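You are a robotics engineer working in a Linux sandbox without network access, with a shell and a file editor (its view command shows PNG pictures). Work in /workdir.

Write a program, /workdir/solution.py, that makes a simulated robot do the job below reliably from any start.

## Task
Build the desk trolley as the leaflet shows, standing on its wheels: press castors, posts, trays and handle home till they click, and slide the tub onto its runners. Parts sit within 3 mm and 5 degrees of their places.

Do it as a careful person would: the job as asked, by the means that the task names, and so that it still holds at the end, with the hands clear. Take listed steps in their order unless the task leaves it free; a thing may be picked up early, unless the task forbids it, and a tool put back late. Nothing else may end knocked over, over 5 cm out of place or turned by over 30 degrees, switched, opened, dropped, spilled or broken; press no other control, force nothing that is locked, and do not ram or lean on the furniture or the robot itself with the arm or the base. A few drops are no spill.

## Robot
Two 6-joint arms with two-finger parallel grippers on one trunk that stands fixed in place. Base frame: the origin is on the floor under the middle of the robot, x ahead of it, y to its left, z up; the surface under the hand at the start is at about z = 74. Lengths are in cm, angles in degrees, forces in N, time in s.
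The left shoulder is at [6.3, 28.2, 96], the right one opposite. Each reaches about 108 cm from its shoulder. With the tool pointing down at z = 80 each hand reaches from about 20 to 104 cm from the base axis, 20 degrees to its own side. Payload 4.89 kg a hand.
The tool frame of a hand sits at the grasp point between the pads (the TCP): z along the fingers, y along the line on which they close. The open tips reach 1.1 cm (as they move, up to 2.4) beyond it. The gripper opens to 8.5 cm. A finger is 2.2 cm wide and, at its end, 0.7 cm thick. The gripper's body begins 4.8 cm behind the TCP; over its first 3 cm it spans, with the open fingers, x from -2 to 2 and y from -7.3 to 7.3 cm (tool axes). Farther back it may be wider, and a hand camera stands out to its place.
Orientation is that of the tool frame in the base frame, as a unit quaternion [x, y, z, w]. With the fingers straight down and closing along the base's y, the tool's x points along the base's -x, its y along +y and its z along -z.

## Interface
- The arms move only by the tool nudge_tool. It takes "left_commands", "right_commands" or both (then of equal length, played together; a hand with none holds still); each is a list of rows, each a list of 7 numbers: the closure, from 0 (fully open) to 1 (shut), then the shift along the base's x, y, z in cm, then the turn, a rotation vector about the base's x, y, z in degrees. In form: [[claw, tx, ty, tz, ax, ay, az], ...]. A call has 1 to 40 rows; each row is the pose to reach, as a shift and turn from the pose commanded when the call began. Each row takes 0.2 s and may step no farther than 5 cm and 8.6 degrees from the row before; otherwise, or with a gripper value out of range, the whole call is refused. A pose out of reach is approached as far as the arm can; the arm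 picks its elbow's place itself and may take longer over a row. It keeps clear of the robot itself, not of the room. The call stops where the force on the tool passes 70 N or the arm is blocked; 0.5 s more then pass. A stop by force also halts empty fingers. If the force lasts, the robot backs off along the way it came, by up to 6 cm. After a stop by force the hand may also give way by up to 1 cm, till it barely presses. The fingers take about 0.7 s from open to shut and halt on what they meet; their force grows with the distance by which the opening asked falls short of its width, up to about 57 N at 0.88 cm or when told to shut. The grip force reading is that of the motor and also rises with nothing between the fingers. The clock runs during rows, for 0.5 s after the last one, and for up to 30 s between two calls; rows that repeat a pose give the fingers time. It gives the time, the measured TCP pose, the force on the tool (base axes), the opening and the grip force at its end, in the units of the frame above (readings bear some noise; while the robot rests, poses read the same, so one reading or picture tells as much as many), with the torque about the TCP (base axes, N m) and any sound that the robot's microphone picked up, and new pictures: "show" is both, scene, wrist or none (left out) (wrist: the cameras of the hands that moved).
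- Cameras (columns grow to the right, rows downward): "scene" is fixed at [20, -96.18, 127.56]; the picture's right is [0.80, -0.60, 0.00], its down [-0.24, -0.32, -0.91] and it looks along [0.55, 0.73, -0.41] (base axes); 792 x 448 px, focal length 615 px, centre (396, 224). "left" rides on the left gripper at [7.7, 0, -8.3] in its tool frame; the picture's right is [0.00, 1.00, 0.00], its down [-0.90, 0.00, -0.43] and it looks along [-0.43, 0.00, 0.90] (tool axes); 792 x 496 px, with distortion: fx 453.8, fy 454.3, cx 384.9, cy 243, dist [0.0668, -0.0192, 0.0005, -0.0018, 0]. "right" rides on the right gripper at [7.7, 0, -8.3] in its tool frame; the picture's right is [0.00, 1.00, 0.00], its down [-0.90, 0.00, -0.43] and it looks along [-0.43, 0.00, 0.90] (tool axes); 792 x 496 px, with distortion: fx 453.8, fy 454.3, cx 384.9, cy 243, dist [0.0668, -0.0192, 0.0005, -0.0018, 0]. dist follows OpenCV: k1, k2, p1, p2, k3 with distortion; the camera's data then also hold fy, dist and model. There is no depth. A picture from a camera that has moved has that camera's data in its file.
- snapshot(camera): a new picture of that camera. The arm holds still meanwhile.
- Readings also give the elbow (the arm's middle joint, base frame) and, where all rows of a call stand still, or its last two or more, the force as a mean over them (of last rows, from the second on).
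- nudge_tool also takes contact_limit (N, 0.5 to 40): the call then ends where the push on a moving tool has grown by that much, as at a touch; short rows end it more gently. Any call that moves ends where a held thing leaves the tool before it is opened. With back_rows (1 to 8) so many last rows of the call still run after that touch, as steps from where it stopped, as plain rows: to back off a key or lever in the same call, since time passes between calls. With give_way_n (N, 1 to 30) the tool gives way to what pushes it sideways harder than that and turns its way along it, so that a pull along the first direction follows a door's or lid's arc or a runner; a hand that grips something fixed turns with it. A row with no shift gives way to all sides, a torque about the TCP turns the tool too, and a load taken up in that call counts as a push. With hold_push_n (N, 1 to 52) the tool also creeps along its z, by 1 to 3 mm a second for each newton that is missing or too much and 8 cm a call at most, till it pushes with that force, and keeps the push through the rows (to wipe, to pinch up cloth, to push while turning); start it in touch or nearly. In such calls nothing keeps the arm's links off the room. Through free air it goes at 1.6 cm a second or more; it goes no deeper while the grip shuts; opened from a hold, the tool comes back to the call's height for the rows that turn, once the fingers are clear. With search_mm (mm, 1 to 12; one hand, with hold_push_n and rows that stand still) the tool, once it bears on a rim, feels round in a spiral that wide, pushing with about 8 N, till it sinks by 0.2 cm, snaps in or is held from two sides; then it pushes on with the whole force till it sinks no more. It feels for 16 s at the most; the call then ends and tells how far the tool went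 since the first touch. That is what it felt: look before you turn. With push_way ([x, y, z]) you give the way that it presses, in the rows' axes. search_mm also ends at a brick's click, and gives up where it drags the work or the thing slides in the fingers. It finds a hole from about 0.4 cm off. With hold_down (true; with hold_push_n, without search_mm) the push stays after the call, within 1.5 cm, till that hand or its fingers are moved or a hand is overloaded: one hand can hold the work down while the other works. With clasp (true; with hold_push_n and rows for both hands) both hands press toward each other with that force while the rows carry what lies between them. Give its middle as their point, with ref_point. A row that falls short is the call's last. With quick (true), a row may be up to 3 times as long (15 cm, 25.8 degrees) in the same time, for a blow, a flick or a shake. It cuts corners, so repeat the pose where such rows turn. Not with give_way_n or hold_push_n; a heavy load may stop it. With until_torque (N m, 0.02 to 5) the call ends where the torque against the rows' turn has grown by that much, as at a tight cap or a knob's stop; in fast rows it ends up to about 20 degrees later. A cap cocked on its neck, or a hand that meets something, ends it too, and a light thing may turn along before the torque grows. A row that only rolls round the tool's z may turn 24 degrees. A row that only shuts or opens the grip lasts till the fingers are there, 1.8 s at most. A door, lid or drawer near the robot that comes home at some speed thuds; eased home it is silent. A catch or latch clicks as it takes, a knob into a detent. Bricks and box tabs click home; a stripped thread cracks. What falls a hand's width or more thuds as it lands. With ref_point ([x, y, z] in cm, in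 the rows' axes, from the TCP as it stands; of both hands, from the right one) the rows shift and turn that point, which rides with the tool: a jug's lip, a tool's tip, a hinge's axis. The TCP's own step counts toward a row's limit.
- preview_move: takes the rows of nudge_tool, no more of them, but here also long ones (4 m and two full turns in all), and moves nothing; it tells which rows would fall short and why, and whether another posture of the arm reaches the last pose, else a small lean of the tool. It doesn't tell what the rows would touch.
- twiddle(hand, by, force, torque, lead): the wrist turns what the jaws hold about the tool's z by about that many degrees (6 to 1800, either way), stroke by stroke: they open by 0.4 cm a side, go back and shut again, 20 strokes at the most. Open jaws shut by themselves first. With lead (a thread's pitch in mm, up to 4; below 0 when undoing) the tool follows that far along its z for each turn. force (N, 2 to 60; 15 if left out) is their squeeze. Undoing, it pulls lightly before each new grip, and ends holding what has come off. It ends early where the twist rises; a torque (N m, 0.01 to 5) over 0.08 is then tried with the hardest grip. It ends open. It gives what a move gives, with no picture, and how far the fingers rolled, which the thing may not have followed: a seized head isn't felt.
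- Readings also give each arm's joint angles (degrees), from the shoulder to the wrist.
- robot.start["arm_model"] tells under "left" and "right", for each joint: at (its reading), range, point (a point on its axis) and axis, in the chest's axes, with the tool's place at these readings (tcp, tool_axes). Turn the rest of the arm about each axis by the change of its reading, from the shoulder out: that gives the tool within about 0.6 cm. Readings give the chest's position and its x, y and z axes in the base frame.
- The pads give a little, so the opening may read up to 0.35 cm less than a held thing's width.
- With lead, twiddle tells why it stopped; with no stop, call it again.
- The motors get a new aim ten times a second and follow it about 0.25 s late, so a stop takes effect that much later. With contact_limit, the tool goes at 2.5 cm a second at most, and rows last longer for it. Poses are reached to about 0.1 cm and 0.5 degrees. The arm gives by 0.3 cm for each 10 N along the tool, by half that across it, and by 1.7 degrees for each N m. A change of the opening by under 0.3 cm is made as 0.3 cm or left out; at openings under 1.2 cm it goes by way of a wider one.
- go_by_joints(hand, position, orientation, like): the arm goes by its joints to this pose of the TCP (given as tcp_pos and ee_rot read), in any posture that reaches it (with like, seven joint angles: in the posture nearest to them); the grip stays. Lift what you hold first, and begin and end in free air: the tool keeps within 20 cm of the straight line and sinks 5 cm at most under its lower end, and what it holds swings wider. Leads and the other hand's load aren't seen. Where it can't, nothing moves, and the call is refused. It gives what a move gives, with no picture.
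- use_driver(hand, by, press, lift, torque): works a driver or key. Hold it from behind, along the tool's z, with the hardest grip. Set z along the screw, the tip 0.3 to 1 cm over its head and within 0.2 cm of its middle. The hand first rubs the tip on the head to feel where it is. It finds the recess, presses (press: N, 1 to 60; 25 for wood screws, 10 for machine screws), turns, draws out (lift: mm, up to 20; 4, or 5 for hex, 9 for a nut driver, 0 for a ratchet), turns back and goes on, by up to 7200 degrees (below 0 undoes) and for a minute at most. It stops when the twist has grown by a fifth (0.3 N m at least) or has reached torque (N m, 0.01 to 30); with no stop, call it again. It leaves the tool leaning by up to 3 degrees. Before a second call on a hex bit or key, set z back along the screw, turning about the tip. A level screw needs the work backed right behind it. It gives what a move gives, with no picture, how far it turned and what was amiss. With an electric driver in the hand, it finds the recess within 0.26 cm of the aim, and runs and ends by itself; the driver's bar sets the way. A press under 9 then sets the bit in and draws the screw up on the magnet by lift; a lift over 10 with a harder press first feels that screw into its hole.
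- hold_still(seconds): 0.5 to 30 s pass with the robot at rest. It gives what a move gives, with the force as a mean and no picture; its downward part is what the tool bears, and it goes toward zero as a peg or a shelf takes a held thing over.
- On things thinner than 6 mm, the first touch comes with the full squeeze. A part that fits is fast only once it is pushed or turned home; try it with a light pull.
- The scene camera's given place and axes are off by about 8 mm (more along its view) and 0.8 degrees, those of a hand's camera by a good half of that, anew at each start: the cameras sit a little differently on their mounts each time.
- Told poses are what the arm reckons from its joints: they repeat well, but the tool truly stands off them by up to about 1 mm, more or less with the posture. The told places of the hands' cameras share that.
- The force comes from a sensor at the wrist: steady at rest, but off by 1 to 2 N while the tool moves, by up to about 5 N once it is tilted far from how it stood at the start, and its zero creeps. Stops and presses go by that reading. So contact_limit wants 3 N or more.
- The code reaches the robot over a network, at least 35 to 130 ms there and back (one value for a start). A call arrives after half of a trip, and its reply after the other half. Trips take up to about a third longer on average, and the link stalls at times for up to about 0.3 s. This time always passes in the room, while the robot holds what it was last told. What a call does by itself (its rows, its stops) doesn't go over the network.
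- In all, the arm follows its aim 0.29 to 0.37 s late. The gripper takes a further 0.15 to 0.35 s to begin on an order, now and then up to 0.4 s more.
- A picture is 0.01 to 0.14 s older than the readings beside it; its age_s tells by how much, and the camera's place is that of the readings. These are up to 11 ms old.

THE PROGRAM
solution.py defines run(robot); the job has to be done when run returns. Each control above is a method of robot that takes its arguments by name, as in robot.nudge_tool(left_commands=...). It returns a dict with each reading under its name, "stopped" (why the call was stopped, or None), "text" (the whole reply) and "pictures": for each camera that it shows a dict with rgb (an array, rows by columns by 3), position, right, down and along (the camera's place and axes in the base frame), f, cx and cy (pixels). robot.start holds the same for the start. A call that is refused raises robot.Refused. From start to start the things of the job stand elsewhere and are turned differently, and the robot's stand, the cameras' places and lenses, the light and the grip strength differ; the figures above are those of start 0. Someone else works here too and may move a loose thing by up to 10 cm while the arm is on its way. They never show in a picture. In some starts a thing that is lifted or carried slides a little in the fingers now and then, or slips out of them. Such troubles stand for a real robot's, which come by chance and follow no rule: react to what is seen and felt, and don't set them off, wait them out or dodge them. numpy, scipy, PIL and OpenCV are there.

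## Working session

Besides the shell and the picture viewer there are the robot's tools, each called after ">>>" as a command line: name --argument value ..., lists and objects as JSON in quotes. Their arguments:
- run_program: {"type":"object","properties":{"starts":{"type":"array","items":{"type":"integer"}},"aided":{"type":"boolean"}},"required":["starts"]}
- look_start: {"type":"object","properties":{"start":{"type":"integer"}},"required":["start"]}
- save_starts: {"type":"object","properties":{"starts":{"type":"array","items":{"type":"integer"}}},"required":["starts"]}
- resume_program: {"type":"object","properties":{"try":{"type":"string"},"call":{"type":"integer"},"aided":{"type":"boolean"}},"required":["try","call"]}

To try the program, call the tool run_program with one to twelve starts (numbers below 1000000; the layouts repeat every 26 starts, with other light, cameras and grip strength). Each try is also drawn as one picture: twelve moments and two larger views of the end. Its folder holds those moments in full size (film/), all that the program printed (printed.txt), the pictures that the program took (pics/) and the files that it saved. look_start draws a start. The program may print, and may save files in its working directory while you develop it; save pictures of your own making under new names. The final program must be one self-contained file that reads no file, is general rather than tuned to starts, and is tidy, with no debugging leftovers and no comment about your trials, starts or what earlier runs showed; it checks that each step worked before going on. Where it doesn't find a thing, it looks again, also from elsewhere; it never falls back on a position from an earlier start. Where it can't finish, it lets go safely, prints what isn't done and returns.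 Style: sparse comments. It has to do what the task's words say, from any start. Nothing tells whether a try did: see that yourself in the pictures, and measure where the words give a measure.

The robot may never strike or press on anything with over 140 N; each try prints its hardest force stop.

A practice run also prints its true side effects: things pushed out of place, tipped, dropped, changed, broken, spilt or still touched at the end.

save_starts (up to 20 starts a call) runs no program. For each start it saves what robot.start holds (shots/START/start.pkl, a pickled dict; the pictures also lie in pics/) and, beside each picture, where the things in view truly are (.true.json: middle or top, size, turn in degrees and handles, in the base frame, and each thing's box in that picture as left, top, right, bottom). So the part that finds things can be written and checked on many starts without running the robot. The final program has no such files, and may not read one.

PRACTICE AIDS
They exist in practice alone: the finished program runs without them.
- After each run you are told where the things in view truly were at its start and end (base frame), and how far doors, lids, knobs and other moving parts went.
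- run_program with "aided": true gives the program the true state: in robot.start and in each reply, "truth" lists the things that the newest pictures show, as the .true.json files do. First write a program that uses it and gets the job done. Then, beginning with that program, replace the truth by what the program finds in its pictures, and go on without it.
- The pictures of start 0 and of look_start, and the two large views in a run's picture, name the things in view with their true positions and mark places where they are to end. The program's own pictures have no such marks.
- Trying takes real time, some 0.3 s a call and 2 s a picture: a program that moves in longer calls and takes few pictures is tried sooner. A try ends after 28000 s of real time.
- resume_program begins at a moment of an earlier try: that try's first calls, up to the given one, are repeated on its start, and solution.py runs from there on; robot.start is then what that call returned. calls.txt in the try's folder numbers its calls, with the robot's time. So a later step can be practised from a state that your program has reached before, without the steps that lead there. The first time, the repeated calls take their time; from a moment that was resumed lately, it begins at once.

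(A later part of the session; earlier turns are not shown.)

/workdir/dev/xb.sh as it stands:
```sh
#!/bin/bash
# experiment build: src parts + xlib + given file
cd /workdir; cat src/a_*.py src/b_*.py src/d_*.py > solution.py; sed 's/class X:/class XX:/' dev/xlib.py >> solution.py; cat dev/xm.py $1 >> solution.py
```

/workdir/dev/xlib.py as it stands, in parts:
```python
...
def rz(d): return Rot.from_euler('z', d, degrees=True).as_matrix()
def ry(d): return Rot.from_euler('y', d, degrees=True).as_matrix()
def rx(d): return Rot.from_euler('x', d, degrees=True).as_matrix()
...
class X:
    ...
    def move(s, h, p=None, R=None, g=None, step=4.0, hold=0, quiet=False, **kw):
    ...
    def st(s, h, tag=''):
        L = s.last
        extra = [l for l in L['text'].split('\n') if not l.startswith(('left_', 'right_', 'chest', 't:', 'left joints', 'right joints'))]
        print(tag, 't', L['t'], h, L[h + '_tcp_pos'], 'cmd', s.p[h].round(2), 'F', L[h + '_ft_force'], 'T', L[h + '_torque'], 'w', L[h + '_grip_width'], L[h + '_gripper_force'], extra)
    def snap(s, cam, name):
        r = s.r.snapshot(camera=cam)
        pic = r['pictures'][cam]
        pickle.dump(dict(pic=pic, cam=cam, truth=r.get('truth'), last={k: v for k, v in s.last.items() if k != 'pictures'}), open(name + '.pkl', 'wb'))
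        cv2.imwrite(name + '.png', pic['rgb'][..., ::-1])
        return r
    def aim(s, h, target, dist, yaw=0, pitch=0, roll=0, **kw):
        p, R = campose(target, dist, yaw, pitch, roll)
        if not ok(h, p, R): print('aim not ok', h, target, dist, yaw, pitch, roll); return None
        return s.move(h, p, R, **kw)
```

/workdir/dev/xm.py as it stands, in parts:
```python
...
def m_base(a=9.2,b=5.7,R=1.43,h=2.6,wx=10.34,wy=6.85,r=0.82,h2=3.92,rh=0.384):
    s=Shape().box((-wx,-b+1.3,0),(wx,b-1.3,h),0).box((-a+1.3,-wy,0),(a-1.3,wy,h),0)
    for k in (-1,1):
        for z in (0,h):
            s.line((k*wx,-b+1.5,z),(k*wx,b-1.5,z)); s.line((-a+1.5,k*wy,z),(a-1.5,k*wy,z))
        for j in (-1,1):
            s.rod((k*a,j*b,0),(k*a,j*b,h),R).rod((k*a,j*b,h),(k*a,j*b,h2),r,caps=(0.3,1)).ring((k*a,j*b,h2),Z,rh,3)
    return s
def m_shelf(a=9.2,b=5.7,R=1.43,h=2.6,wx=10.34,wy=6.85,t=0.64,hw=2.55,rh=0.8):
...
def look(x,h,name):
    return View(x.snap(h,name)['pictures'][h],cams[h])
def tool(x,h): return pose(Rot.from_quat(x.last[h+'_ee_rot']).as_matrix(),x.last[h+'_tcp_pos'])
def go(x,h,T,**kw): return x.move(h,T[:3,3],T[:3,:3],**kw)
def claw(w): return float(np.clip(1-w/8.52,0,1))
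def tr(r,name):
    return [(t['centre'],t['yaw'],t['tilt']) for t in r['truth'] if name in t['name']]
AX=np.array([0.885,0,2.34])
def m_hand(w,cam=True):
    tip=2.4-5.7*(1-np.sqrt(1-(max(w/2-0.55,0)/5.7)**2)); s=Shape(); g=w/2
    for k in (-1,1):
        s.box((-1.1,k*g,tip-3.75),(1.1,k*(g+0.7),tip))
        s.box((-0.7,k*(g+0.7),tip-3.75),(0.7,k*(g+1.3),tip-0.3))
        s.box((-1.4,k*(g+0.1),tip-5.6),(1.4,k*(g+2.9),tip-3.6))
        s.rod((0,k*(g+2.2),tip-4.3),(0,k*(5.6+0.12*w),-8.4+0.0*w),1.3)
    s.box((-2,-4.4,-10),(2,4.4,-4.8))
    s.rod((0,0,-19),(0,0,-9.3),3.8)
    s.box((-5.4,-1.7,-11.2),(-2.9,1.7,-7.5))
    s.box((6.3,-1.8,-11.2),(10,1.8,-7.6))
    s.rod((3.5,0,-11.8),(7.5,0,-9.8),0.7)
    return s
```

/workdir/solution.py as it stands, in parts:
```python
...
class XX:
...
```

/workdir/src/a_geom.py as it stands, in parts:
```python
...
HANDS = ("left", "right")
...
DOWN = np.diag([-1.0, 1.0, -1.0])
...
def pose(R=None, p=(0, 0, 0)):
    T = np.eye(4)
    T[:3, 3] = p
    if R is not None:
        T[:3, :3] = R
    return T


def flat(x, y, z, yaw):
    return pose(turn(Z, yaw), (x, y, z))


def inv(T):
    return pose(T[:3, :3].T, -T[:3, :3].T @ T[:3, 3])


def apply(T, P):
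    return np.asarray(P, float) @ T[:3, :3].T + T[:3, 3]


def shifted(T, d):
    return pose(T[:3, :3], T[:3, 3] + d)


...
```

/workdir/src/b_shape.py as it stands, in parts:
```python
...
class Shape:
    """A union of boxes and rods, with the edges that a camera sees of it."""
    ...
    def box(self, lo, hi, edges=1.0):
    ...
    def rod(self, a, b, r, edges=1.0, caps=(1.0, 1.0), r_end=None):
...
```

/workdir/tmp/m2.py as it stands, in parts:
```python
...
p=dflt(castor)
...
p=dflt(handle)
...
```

View /workdir/tmp/a.png

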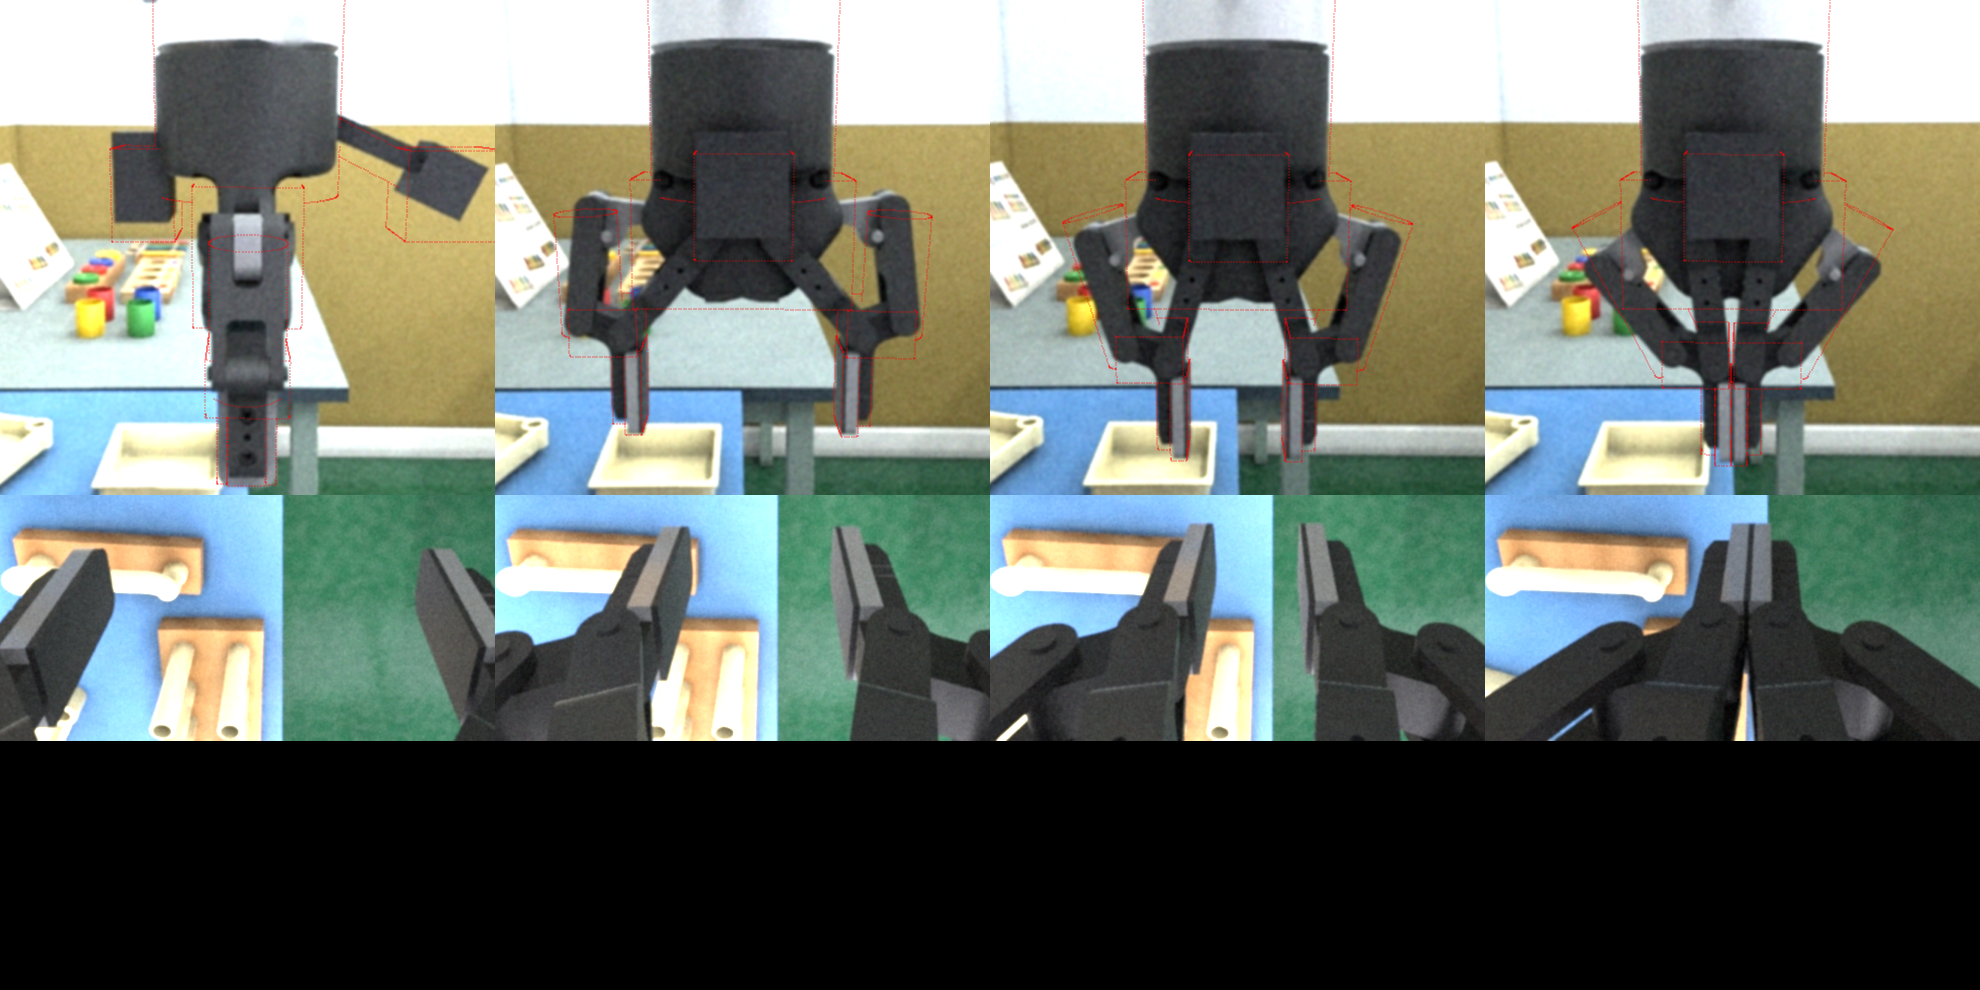

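```bash
cd /workdir; python3 - <<'E'
s=open('dev/xm.py').read()
a=s.index('def m_hand'); b=s.index('return s',a)+9
s=s[:a]+'''def m_hand(w,cam=True):
    tip=2.35-5.7*(1-np.sqrt(1-(max(w/2-0.55,0)/5.7)**2)); s=Shape(); g=w/2
    for k in (-1,1):
        s.box((-1.1,k*g,tip-3.75),(1.1,k*(g+0.7),tip))
        s.box((-0.7,k*(g+0.7),tip-3.75),(0.7,k*(g+1.35),tip-0.6))
        s.box((-1.4,k*(g+0.1),tip-5.6),(1.4,k*(g+2.8),tip-3.7))
        s.rod((0,k*(g+2.0),tip-4.8),(0,k*(4.9+0.08*w),-7.2-0.25*w),1.2)
        s.rod((0,k*(g+0.9),tip-5.0),(0,k*1.3,-8),1.1)
    s.box((-2,-4.2,-10.5),(2,4.2,-4.9))
    s.rod((0,0,-19),(0,0,-10),3.8)
    s.box((-5.4,-1.7,-12),(-2.9,1.7,-8.2))
    if cam: s.box((6.2,-1.7,-11.5),(9.9,1.7,-8.0)).rod((3.5,0,-12.3),(7.5,0,-10.3),0.7)
    return s
'''+s[b:]
s+='''
def heard(x): return [l for l in x.last['text'].split('\\n') if not l.startswith(('left','right','chest','t:'))]
def F(x,h): return np.array(x.last[h+'_ft_force'])
def boot(robot):
    if 'right_tcp_pos' not in robot.start: robot.start=robot.hold_still(seconds=0.5)
    x=XX(robot)
    for h in HANDS:
        x.g[h]=1 if robot.start[h+'_gripper_force']>20 else claw(robot.start[h+'_grip_width'])
    return x
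'''
open('dev/xm.py','w').write(s)
E
cat > dev/e4.py <<'E'
def run(robot):
    x=boot(robot); h='left'
    x.move('right',[50,-35,100],DOWN)
    P=np.array([63.65,18.3,84.3])
    R=rz(-2+45)@DOWN
    x.move(h,P+[0,0,5],R,g=claw(3.6)); x.move(h,P+[0,0,-1.2],R,step=2,hold=1); look(x,h,'p_at')
    x.move(h,g=1,hold=5); x.st(h,'grip')
    x.move(h,P+[0,0,4]); x.st(h,'lift'); look(x,h,'p_own')
    x.move(h,[60,5,98],DOWN)
    x.aim('right',[60,5,92],24,75,80); look(x,'right','p_side')
    x.move(h,[60,5,98],rz(-90)@ry(-50)@DOWN); look(x,'right','p_under')
    x.move('right',[50,-35,100],DOWN)
    x.move(h,[60,5,98],DOWN)
    S=flat(92.59,26.9,74,-25.82); hole=apply(S,(-9.2,-5.7,2.6)); print(hole)
    x.move(h,hole+[0,0,20]); x.move(h,hole+[0,0,8.5+1]); look(x,h,'p_above'); f0=F(x,h)
    for dz in np.arange(0.2,-3.2,-0.3):
        x.move(h,hole+[0,0,8.5+dz],hold=1); print(round(dz,1),tool(x,h)[:3,3]-hole-[0,0,8.5],F(x,h)-f0,heard(x))
        if (F(x,h)-f0)[2]>45 or heard(x): break
    x.move(h,tool(x,h)[:3,3]); x.move(h,g=claw(4),hold=4); x.move(h,x.p[h]+[0,0,6]); r=x.snap(h,'p_in'); print([t for t in tr(r,'post') if t[0][0]>75],tr(r,'shelf'))
    # shelf underside
    G=S@pose(rz(90)@DOWN,(0,0,0)); G=pose(S[:3,:3]@DOWN,apply(S,(-3,6.55,2.6+0.5)))
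    go(x,h,shifted(G,[0,0,12]),g=claw(3)); go(x,h,G,step=2,hold=1); x.move(h,g=1,hold=5); x.st(h,'shelf'); held=inv(tool(x,h))@S
    go(x,h,shifted(G,[0,0,22])); x.st(h,'lift'); look(x,h,'s_own')
    x.move(h,[62,18,110],DOWN); x.move(h,[58,12,108],rx(-65)@DOWN)
    c=apply(tool(x,h)@held,(0,0,0)); x.aim('right',c,30,80,85); r=x.snap('right','s_under'); print(tr(r,'shelf'),c)
    x.move('right',[50,-35,100],DOWN)
    x.move(h,[58,18,110],DOWN); x.move(h,[45,50,110],DOWN)
    h='right'
    S=flat(93.85,-50.8,75.1,162); G=pose(rz(-18)@DOWN,apply(S,(3,6.55,2.6+0.5)))
    go(x,h,shifted(G,[0,0,12]),g=claw(3)); go(x,h,G,step=2,hold=1); x.move(h,g=1,hold=5); x.st(h,'top'); held=inv(tool(x,h))@S
    go(x,h,shifted(G,[0,0,15])); look(x,h,'t_own')
    x.move(h,[62,-25,105],DOWN); x.move(h,[58,-12,105],rx(65)@DOWN)
    c=apply(tool(x,h)@held,(0,0,0)); print(c)
    pickle.dump(held,open('held.pkl','wb'))
E
dev/xb.sh dev/e4.py
```

```text
(no output)
```

>>> run_program --starts '[0]' --aided true

```text
start 0: the program ran to its end; ended at 87 s after 50 calls; force stops 0; side effects: dt shelf is still touched; dt top is still touched; picture: runs/009_start0/film.png
truly, at the start (base frame, cm): desk trolley base middle [81.5, -11.5, 75.3], turned -90.0 degrees; small hanging tub middle [68.2, -46.8, 75.8], turned -91.0 degrees; small castor middle [65.5, -22.8, 74.7], turned -5.0 degrees; small castor middle [68.9, -17.8, 74.7], turned -5.0 degrees; small castor middle [84.4, -33.4, 74.7], turned 143.0 degrees; small castor middle [63.6, -16.3, 74.7], turned -46.0 degrees; short post middle [64.3, 33.3, 79.5], turned -92.0 degrees; short post middle [64.1, 28.3, 79.5], turned -92.0 degrees; short post middle [63.9, 23.3, 79.5], turned -92.0 degrees; short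 post middle [63.7, 18.3, 79.5], turned -92.0 degrees; desk trolley shelf middle [92.6, 27.0, 75.3], turned -26.0 degrees; desk trolley top middle [93.9, -50.8, 75.8], turned 162.0 degrees; small push handle middle [74.6, 7.1, 78.3], turned -94.0 degrees; short post middle [69.7, 33.1, 79.5], turned -92.0 degrees; short post middle [69.5, 28.1, 79.5], turned -92.0 degrees; short post middle [69.3, 23.1, 79.5], turned -92.0 degrees
truly, at the end (base frame, cm): desk trolley base middle [81.5, -11.5, 75.3], turned -90.0 degrees; small hanging tub middle [68.2, -46.8, 75.8], turned -91.0 degrees; small castor middle [65.5, -22.8, 74.7], turned -5.0 degrees; small castor middle [68.9, -17.8, 74.7], turned -5.0 degrees; small castor middle [84.4, -33.4, 74.7], turned 143.0 degrees; small castor middle [63.6, -16.3, 74.7], turned -46.0 degrees; short post middle [64.3, 33.3, 79.5], turned -92.0 degrees; short post middle [64.1, 28.3, 79.5], turned -92.0 degrees; short post middle [63.9, 23.3, 79.5], turned -92.0 degrees; short post middle [38.9, 37.8, 113.1], turned -109.0 degrees; desk trolley shelf middle [48.1, 43.5, 108.1], turned 0.0 degrees; desk trolley top middle [61.1, -7.2, 109.9], turned 180.0 degrees; small push handle middle [74.6, 7.1, 78.3], turned -94.0 degrees; short post middle [69.7, 33.1, 79.5], turned -92.0 degrees; short post middle [69.5, 28.1, 79.5], turned -92.0 degrees; short post middle [69.3, 23.1, 79.5], turned -92.0 degrees
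grip t 7.9 left [63.65, 18.28, 83.1] cmd [63.65 18.3  83.1 ] F [0.2, 0.4, 0.6] T [-0.06, 0.01, 0.01] w 1.99 56.7 []
lift t 9.0 left [63.64, 18.25, 88.27] cmd [63.65 18.3  88.3 ] F [0.4, -0.1, -0.7] T [0.01, 0.04, -0.01] w 1.99 56.8 []
[81.83 25.78 76.6 ]
0.2 [0.02 0.01 0.25] [-0.1  0.   0.5] []
-0.1 [ 0.01  0.01 -0.06] [-0.1 -0.4 -0.1] []
-0.4 [ 0.01 -0.01 -0.39] [0.1 0.1 0.1] []
-0.7 [ 0.   -0.02 -0.67] [-0.1  0.3  0.2] []
-1.0 [ 0.02 -0.01 -0.97] [-0.3  0.1  0.2] []
-1.3 [ 0.02  0.   -1.09] [-0.9  0.1  4.5] []
-1.6 [ 0.04  0.   -1.1 ] [-2.2  0.1 10.2] []
-1.9 [ 0.05  0.01 -1.1 ] [-3.3  0.4 16. ] []
-2.2 [ 0.03  0.03 -1.11] [-3.2 -0.4 21. ] []
-2.5 [ 0.06 -0.01 -1.21] [-7.3  0.2 26. ] ['heard: snap']
[([81.9, 25.8, 80.3], -135.0, 0)] [([92.7, 26.9, 75.3], -26.0, 0)]
shelf t 51.1 left [92.7, 34.1, 77.12] cmd [92.74 34.1  77.1 ] F [0.0, -0.2, 0.3] T [0.1, -0.17, 0.02] w 0.65 56.1 []
lift t 53.0 left [92.71, 34.05, 99.16] cmd [92.74 34.1  99.1 ] F [-0.4, 0.1, -2.1] T [0.07, -0.07, -0.02] w 0.65 56.2 []
[([61.1, 7.6, 113.1], 0.0, 65)] [ 61.07   6.41 112.63]
top t 79.4 right [88.97, -56.09, 78.19] cmd [ 88.97 -56.1   78.2 ] F [0.3, 0.1, -0.3] T [-0.08, 0.11, 0.0] w 0.65 56.4 []
[ 61.02  -6.49 109.62]
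```

```bash
cd /workdir; ls -la . src dev tmp runs | head -120
```

```text
.:
total 68
drwxr-xr-x  9 agent agent  4096 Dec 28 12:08 .
drwxr-xr-x 22 root  root   4096 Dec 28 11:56 ..
drwxr-xr-x  2 agent agent  4096 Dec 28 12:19 dev
drwxr-xr-x  2 agent agent  4096 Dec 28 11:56 pics
drwxr-xr-x  9 agent agent  4096 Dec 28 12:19 runs
drwxr-xr-x 34 agent agent  4096 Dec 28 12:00 shots
-rw-r--r--  1 agent agent 26760 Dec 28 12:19 solution.py
drwxr-xr-x  2 agent agent  4096 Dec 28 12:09 src
drwxr-xr-x  3 agent agent  4096 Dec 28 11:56 start0
drwxr-xr-x  2 agent agent  4096 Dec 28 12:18 tmp

dev:
total 40
drwxr-xr-x 2 agent agent 4096 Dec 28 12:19 .
drwxr-xr-x 9 agent agent 4096 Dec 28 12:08 ..
-rw-r--r-- 1 agent agent 2202 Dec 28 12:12 e1.py
-rw-r--r-- 1 agent agent 1428 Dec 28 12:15 e2.py
-rw-r--r-- 1 agent agent 1420 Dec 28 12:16 e3.py
-rw-r--r-- 1 agent agent 2110 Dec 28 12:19 e4.py
-rwxr-xr-x 1 agent agent  215 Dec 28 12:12 xb.sh
-rw-r--r-- 1 agent agent 4964 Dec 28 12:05 xlib.py
-rw-r--r-- 1 agent agent 2925 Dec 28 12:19 xm.py

runs:
total 36
drwxr-xr-x 9 agent agent 4096 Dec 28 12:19 .
drwxr-xr-x 9 agent agent 4096 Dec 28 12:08 ..
drwxr-xr-x 3 agent agent 4096 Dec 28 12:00 003_start10
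drwxr-xr-x 4 agent agent 4096 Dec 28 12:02 004_start0
drwxr-xr-x 4 agent agent 4096 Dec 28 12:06 005_start0
drwxr-xr-x 4 agent agent 4096 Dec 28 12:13 006_start0
drwxr-xr-x 4 agent agent 4096 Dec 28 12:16 007_start0
drwxr-xr-x 4 agent agent 4096 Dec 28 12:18 008_start0
drwxr-xr-x 4 agent agent 4096 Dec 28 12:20 009_start0

src:
total 32
drwxr-xr-x 2 agent agent 4096 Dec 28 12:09 .
drwxr-xr-x 9 agent agent 4096 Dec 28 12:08 ..
-rw-r--r-- 1 agent agent 2093 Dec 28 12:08 a_geom.py
-rw-r--r-- 1 agent agent 4684 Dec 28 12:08 b_shape.py
-rw-r--r-- 1 agent agent 9983 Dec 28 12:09 d_vision.py

tmp:
total 16500
drwxr-xr-x 2 agent agent    4096 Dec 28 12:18 .
drwxr-xr-x 9 agent agent    4096 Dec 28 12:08 ..
-rw-r--r-- 1 agent agent 1843506 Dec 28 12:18 a.png
-rw-r--r-- 1 agent agent 3201321 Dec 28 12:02 b.png
-rw-r--r-- 1 agent agent     457 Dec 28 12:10 cal0.pkl
-rw-r--r-- 1 agent agent     611 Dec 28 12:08 cal0.py
-rw-r--r-- 1 agent agent    2069 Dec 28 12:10 cal1.py
-rw-r--r-- 1 agent agent     766 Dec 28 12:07 chroma.py
-rw-r--r-- 1 agent agent    2344 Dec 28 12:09 dv.py
-rw-r--r-- 1 agent agent 1416714 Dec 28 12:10 left.png
-rw-r--r-- 1 agent agent 3057350 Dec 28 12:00 m0.png
-rw-r--r-- 1 agent agent    1461 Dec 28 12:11 m1.py
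-rw-r--r-- 1 agent agent 2979682 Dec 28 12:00 m18.png
-rw-r--r-- 1 agent agent    2040 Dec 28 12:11 m2.py
-rw-r--r-- 1 agent agent     848 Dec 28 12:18 m3.py
-rw-r--r-- 1 agent agent 3112799 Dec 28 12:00 m9.png
-rw-r--r-- 1 agent agent     621 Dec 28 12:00 mont.py
-rw-r--r-- 1 agent agent 1213118 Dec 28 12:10 right.png
-rw-r--r-- 1 agent agent     965 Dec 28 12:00 truth.py
-rw-r--r-- 1 agent agent    1546 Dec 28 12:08 v0.py
-rw-r--r-- 1 agent agent     568 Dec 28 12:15 v1.py
```

```bash
cd /workdir; cat src/a_geom.py src/b_shape.py src/d_vision.py
```

```text
"""Builds the desk trolley: castors, posts, shelf, posts, top, handle, tub."""
import itertools

import cv2
import numpy as np
from scipy.spatial.transform import Rotation

HANDS = ("left", "right")
X, Y, Z = np.eye(3)
DOWN = np.diag([-1.0, 1.0, -1.0])
MIRROR = np.diag([1.0, -1.0, 1.0])
TABLE = 74.0


class Trouble(Exception):
    """A step could not be done."""


# ---------------------------------------------------------------- geometry

def unit(v):
    v = np.asarray(v, float)
    return v / np.maximum(np.linalg.norm(v, axis=-1, keepdims=True), 1e-12)


def turn(axis, degrees):
    return cv2.Rodrigues(unit(axis) * np.radians(degrees))[0]


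def turn_vector(R):
    return np.degrees(Rotation.from_matrix(R).as_rotvec())


def angle(a, b):
    return np.degrees(np.arccos(np.clip(unit(a) @ unit(b), -1, 1)))


def heading(v):
    return np.degrees(np.arctan2(v[1], v[0]))


def wrap(degrees, period=360):
    return (degrees + period / 2) % period - period / 2


def pose(R=None, p=(0, 0, 0)):
    T = np.eye(4)
    T[:3, 3] = p
    if R is not None:
        T[:3, :3] = R
    return T


def flat(x, y, z, yaw):
    return pose(turn(Z, yaw), (x, y, z))


def inv(T):
    return pose(T[:3, :3].T, -T[:3, :3].T @ T[:3, 3])


def apply(T, P):
    return np.asarray(P, float) @ T[:3, :3].T + T[:3, 3]


def shifted(T, d):
    return pose(T[:3, :3], T[:3, 3] + d)


def swung(T, R, about):
    return pose(R @ T[:3, :3], R @ (T[:3, 3] - about) + about)


def frame(z, y):
    """Axes with the given z, and y as near as can be to the given one."""
    z = unit(z)
    x = unit(np.cross(y, z))
    return np.column_stack([x, np.cross(z, x), z])


def across(axis):
    return frame(axis, X if abs(unit(axis)[0]) < 0.8 else Y)


def align(a, b):
    """The least turn that takes direction a to b."""
    axis = np.cross(unit(a), unit(b))
    return turn(axis if np.linalg.norm(axis) > 1e-9 else across(a)[:, 0], angle(a, b))


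def apart(A, B):
    cos = (np.trace(A[:3, :3].T @ B[:3, :3]) - 1) / 2
    return np.linalg.norm(A[:3, 3] - B[:3, 3]), np.degrees(np.arccos(np.clip(cos, -1, 1)))


# ---------------------------------------------------------------- shapes

class Shape:
    """A union of boxes and rods, with the edges that a camera sees of it."""

    def __init__(self):
        self.boxes, self.rods, self.lines, self.rings, self.tubes = [], [], [], [], []

    def box(self, lo, hi, edges=1.0):
        lo, hi = np.minimum(lo, hi).astype(float), np.maximum(lo, hi).astype(float)
        self.boxes.append(((lo + hi) / 2, (hi - lo) / 2))
        corners = np.array(list(itertools.product(*zip(lo, hi))))
        if edges:
            for i, j in itertools.combinations(range(8), 2):
                if i ^ j in (1, 2, 4):
                    self.line(corners[i], corners[j], edges)
        return self

    def rod(self, a, b, r, edges=1.0, caps=(1.0, 1.0), r_end=None):
        a, b = np.array(a, float), np.array(b, float)
        r_end = r if r_end is None else r_end
        self.rods.append((a, b, min(r, r_end)))
        if edges:
            self.tubes.append((a, b, r, r_end, edges))
        for centre, radius, weight in ((a, r, caps[0]), (b, r_end, caps[1])):
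            if weight:
                self.ring(centre, b - a, radius, weight)
        return self

    def line(self, a, b, weight=1.0):
        self.lines.append((np.array(a, float), np.array(b, float), weight))
        return self

    def ring(self, centre, axis, r, weight=1.0):
        self.rings.append((np.array(centre, float), across(axis), r, weight))
        return self

    def edges(self, eye, step):
        """Points, tangents and weights of the edges that are in sight from eye."""
        found = []
        lines = list(self.lines)
        for a, b, ra, rb, weight in self.tubes:
            axis = unit(b - a)
            off = eye - a - axis * ((eye - a) @ axis)
            cos = (ra + (rb - ra) * ((eye - a) @ axis) / np.linalg.norm(b - a)) / (np.linalg.norm(off) + 1e-9)
            if abs(cos) < 0.95:
                for side in (-1, 1):
                    n = unit(off) * cos + side * np.cross(axis, unit(off)) * np.sqrt(1 - cos * cos)
                    lines.append((a + ra * n, b + rb * n, weight))
        for a, b, weight in lines:
            n = max(1, int(np.linalg.norm(b - a) / step))
            t = (np.arange(n)[:, None] + 0.5) / n
            found.append((a + (b - a) * t, np.tile(unit(b - a), (n, 1)), np.full(n, weight)))
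        for centre, R, r, weight in self.rings:
            t = np.linspace(0, 2 * np.pi, max(14, int(2 * np.pi * r / step)), endpoint=False)[:, None]
            found.append((centre + r * (np.cos(t) * R[:, 0] + np.sin(t) * R[:, 1]),
                          np.cos(t) * R[:, 1] - np.sin(t) * R[:, 0], np.full(len(t), weight)))
        P, along, weight = (np.concatenate(k) for k in zip(*found))
        seen = ~self.hides(eye, P + 0.04 * unit(eye - P), -0.02)
        return P[seen], along[seen], weight[seen]

    def hides(self, eye, P, grow=0.0):
        """Whether the shape lies between eye and each point."""
        D = P - eye
        D = np.where(np.abs(D) < 1e-9, 1e-9, D)
        hit = np.zeros(len(P), bool)
        for centre, half in self.boxes:
            t0, t1 = (centre - half - grow - eye) / D, (centre + half + grow - eye) / D
            enter, leave = np.minimum(t0, t1).max(1), np.maximum(t0, t1).min(1)
            hit |= (enter < leave) & (enter < 1) & (leave > 0)
        for a, b, r in self.rods:
            length, axis, o = np.linalg.norm(b - a), unit(b - a), eye - a
            da = D @ axis + 1e-12
            Dr, orad = D - da[:, None] * axis, o - (o @ axis) * axis
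            A, B = (Dr * Dr).sum(1) + 1e-12, Dr @ orad
            disc = B * B - A * (orad @ orad - (r + grow) ** 2)
            root = np.sqrt(np.maximum(disc, 0))
            t0, t1 = (-grow - o @ axis) / da, (length + grow - o @ axis) / da
            enter = np.maximum((-B - root) / A, np.minimum(t0, t1))
            leave = np.minimum((-B + root) / A, np.maximum(t0, t1))
            hit |= (disc > 0) & (enter < leave) & (enter < 1) & (leave > 0)
        return hit

    def distance(self, P):
        """Signed distance of each point from the shape."""
        best = np.full(len(P), np.inf)
        parts = [np.abs(P - centre) - half for centre, half in self.boxes]
        for a, b, r in self.rods:
            length, axis = np.linalg.norm(b - a), unit(b - a)
            h = (P - a) @ axis
            radial = np.linalg.norm(P - a - h[:, None] * axis, axis=1)
            parts.append(np.column_stack([radial - r, np.abs(h - length / 2) - length / 2]))
        for q in parts:
            best = np.minimum(best, np.linalg.norm(np.maximum(q, 0), axis=1) + np.minimum(q.max(1), 0))
        return best


# ---------------------------------------------------------------- pictures

OTHER, BLUE, CREAM, WOOD, BLACK, GREY = range(6)


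class Camera:
    """What is known of one hand camera: its error on the mount, and its colour cast."""

    def __init__(self):
        self.error = np.eye(4)
        self.cast = None


def told_pose(picture):
    U, _, Vt = np.linalg.svd(np.column_stack([picture[k] for k in ("right", "down", "along")]))
    return pose(U @ Vt, picture["position"])


class View:
    """One picture, with what hides parts of it as (shape, pose) pairs."""

    def __init__(self, picture, camera, tool=None, screens=()):
        self.camera, self.tool, self.screens = camera, tool, list(screens)
        self.told = told_pose(picture)
        self.f = np.array([picture["f"], picture.get("fy", picture["f"])])
        self.centre = np.array([picture["cx"], picture["cy"]])
        self.dist = np.array(picture.get("dist", np.zeros(5)), float)
        rgb = np.asarray(picture["rgb"], np.float32)
        self.size = np.array(rgb.shape[1::-1])
        self.image = cv2.GaussianBlur(rgb, (0, 0), 0.7)
        self.label = self._classify(cv2.GaussianBlur(rgb, (0, 0), 1.0))
        self._masks = {}

    def _classify(self, rgb):
        r, g, b = np.moveaxis(np.log(rgb + 4), 2, 0)
        warm, green, light = r - b, g - (r + b) / 2, rgb.mean(2)
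        table = (warm < -0.35) & (np.abs(green) < 0.18) & (light > 35)
        if table.mean() > 0.08:
            self.camera.cast = np.median(warm[table]) + 0.63, np.median(green[table]) - 0.04
        cast = self.camera.cast or (0.0, 0.0)
        warm, green = warm - cast[0], green - cast[1]
        level = np.median(light[table]) if table.mean() > 0.08 else np.percentile(light, 60)
        label = np.full(light.shape, OTHER, np.uint8)
        plain = np.abs(green - 0.05) < 0.2
        label[plain & (np.abs(warm) < 0.33)] = GREY
        label[plain & (warm < -0.3)] = BLUE
        label[(warm > 0.1) & (warm < 0.62) & (green > 0.19 * warm) & (green < 0.3)] = CREAM
        label[(warm > 0.42) & (green <= 0.19 * warm) & (green > -0.1)] = WOOD
        label[(light < 0.62 * level) & (np.abs(warm + 0.02) < 0.26) & (np.abs(green) < 0.11)] = BLACK
        return label

    @property
    def T(self):
        return self.told @ self.camera.error

    @property
    def eye(self):
        return self.T[:3, 3]

    def mask(self, colours):
        if colours not in self._masks:
            self._masks[colours] = cv2.GaussianBlur(np.isin(self.label, colours).astype(np.float32), (0, 0), 1.2)
        return self._masks[colours]

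    def project(self, P):
        Q = apply(inv(self.T), P)
        x, y = np.moveaxis(Q[..., :2] / np.maximum(Q[..., 2:], 1e-3), -1, 0)
        r2 = np.minimum(x * x + y * y, 1.6)
        k1, k2, p1, p2, k3 = self.dist
        gain = 1 + r2 * (k1 + r2 * (k2 + r2 * k3))
        return np.stack([x * gain + 2 * p1 * x * y * (r2 < 1.6) + p2 * (r2 + 2 * x * x) * (r2 < 1.6),
                         y * gain + p1 * (r2 + 2 * y * y) * (r2 < 1.6) + 2 * p2 * x * y * (r2 < 1.6)],
                        -1) * self.f + self.centre

    def rays(self, uv):
        K = np.array([[self.f[0], 0, self.centre[0]], [0, self.f[1], self.centre[1]], [0, 0, 1]])
        xy = cv2.undistortPoints(np.array(uv, float).reshape(-1, 1, 2), K, self.dist).reshape(-1, 2)
        return np.column_stack([xy, np.ones(len(xy))]) @ self.T[:3, :3].T

    def on_plane(self, uv, z):
        d = self.rays(uv)
        return self.eye + d * ((z - self.eye[2]) / d[:, 2:])

    def within(self, uv, margin=3):
        return ((uv > margin) & (uv < self.size - 1 - margin)).all(-1)

    def sees(self, P, others=()):
        seen = self.within(self.project(P))
        for shape, T in self.screens + list(others):
            back = inv(T)
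            seen[seen] = ~shape.hides(apply(back, self.eye), apply(back, P[seen]))
        return seen


def sample(image, uv):
    shape = uv.shape[:-1]
    uv = uv.reshape(-1, 2).astype(np.float32)
    uv = np.concatenate([uv, np.zeros((-len(uv) % 1000 or 1000 * (len(uv) == 0), 2), np.float32)])
    out = cv2.remap(image, uv.reshape(-1, 1000, 2), None, cv2.INTER_LINEAR, borderMode=cv2.BORDER_REPLICATE)
    return out.reshape(len(uv), -1)[:int(np.prod(shape))].reshape(shape + image.shape[2:])


def match_edges(view, shape, T, reach, colours=None, others=()):
    """Pairs the shape's edges with the picture's. With colours, only its outline against that mask."""
    eye = apply(inv(T), view.eye)
    P, along, weight = shape.edges(eye, max(0.12, np.linalg.norm(eye) / 90))
    seen = view.sees(apply(T, P), others)
    P, along, weight = P[seen], along[seen], weight[seen]
    side = unit(np.cross(along, P - eye))
    if colours:
        near = [shape.hides(eye, eye + 3 * (P + 0.12 * k * side - eye)) for k in (-1, 1)]
        side = side * np.where(near[0], 1, -1)[:, None]
        P, along, side, weight = (k[near[0] != near[1]] for k in (P, along, side, np.ones(len(P))))
    W = apply(T, P)
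    uv = view.project(W)
    tangent = unit(view.project(apply(T, P + 0.01 * along)) - uv)
    normal = tangent[:, ::-1] * (1, -1)
    normal *= np.where(((view.project(apply(T, P + 0.01 * side)) - uv) * normal).sum(1) < 0, -1, 1)[:, None]
    s = np.arange(-reach - 1.5, reach + 1.75, 0.5)
    spots = uv[:, None] + s[:, None] * normal[:, None]
    image = view.mask(colours) if colours else view.image
    profile = sum(sample(image, spots + k * tangent[:, None]) for k in (-1.3, 0, 1.3)) / 3
    slope = profile[:, :-4] - profile[:, 4:]
    if colours:
        slope = slope / 0.2
    else:
        slope = np.linalg.norm(slope, axis=2) / (4 + 0.03 * profile[:, 2:-2].mean(2))
    s = s[3:-3]
    before, peak, after = slope[:, :-2], slope[:, 1:-1], slope[:, 2:]
    score = np.where((peak >= before) & (peak > after) & (peak > 1), np.sqrt(np.clip(peak, 0, 8)), 0)
    best = (score * np.exp(-0.7 * (s / reach) ** 2)).argmax(1)
    pick = np.arange(len(P)), best
    found = score[pick] > 0
    offset = s[best] + 0.25 * (after - before)[pick] / np.maximum((2 * peak - before - after)[pick], 1e-6)
    strength = np.where(found, np.clip(peak[pick] / 3, 0, 1), 0)
    return P, normal, (uv * normal).sum(1) + np.where(found, offset, 0), weight, strength


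class Fit:
    """A shape whose pose is sought. spread holds its leeway: shifts (cm), then turns (degrees), in axes."""

    def __init__(self, shape, T, spread, colours=(CREAM,), axes=None, pivot=(0, 0, 0)):
        self.shape, self.T, self.colours, self.pivot = shape, T.copy(), colours, np.array(pivot, float)
        axes = np.eye(3) if axes is None else axes
        scale = np.concatenate([spread[:3], np.radians(spread[3:])])
        self.basis = np.kron(np.eye(2), axes) * scale
        self.gone = np.zeros(6)
        self.score, self.count, self.error = 0.0, 0, np.full(6, np.inf)

    def step(self, x):
        move = self.basis @ x
        self.T = shifted(swung(self.T, cv2.Rodrigues(move[3:])[0], apply(self.T, self.pivot)), move[:3])
        self.gone += x


COARSE = ((16, True), (10, True), (6, True), (4, False), (3, False), (2, False), (2, False))
NEAR = COARSE[1:]
FINE = COARSE[3:]


def adjust(views, fits, plan=COARSE, cameras=(), others=()):
    """Moves the fits, and the given cameras on their mounts, till the edges agree with the views."""
    bodies = list(fits) + list(cameras)
    n = 6 * len(bodies)
    for reach, outline in plan:
        pairs = []
        for view in views:
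            for k, fit in enumerate(fits):
                if view in getattr(fit, "views", views):
                    rest = list(others) + [(f.shape, f.T) for f in fits if f is not fit and view in getattr(f, "views", views)]
                    pairs.append((view, k) + match_edges(view, fit.shape, fit.T, reach,
                                                         fit.colours if outline else None, rest))
        for sweep in range(3):
            H = np.eye(n)
            g = -np.concatenate([b.gone for b in bodies])
            tally = np.zeros((len(fits), 2))
            for view, k, P, normal, target, weight, strength in pairs:
                fit, R = fits[k], view.T[:3, :3]
                W = apply(fit.T, P)
                miss = target - (view.project(W) * normal).sum(1)
                Q = (W - view.eye) @ R
                dQ = normal * view.f / Q[:, 2:]
                dQ = np.column_stack([dQ, -(dQ * Q[:, :2]).sum(1) / Q[:, 2]])
                dW = dQ @ R.T
                J = np.zeros((len(P), n))
                J[:, 6 * k:6 * k + 6] = np.hstack([dW, np.cross(W - apply(fit.T, fit.pivot), dW)]) @ fit.basis
                for j, mount in enumerate(cameras, len(fits)):
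                    if mount.camera is view.camera:
                        J[:, 6 * j:6 * j + 6] = -np.hstack([dQ, np.cross(Q, dQ)]) @ mount.basis
                width = max(0.7, reach * 0.4 / (1 + 0.5 * sweep))
                w = weight * strength / (1 + (miss / width) ** 2) ** 2 / (2.0 * width) ** 2
                H += J.T @ (J * w[:, None])
                g += J.T @ (w * miss)
                tally[k] += (weight * (strength > 0) * np.exp(-(miss / 1.5) ** 2)).sum(), weight.sum()
            x = np.linalg.solve(H, g)
            for j, body in enumerate(bodies):
                body.step(x[6 * j:6 * j + 6])
    spread = np.linalg.inv(H)
    for k, fit in enumerate(fits):
        fit.score, fit.count = tally[k, 0] / (tally[k, 1] + 5), tally[k, 0]
        fit.error = np.sqrt(np.diag(fit.basis @ spread[6 * k:6 * k + 6, 6 * k:6 * k + 6] @ fit.basis.T))
    return fits[0]


class Mount:
    """A camera's place on its mount, as something to adjust."""

    def __init__(self, camera):
        self.camera = camera
        self.basis = np.diag([0.6, 0.6, 1.0] + [np.radians(0.7)] * 3)
        self.gone = np.zeros(6)

    def step(self, x):
        move = self.basis @ x
        self.camera.error = self.camera.error @ pose(cv2.Rodrigues(move[3:])[0], move[:3])
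        self.gone += x
```

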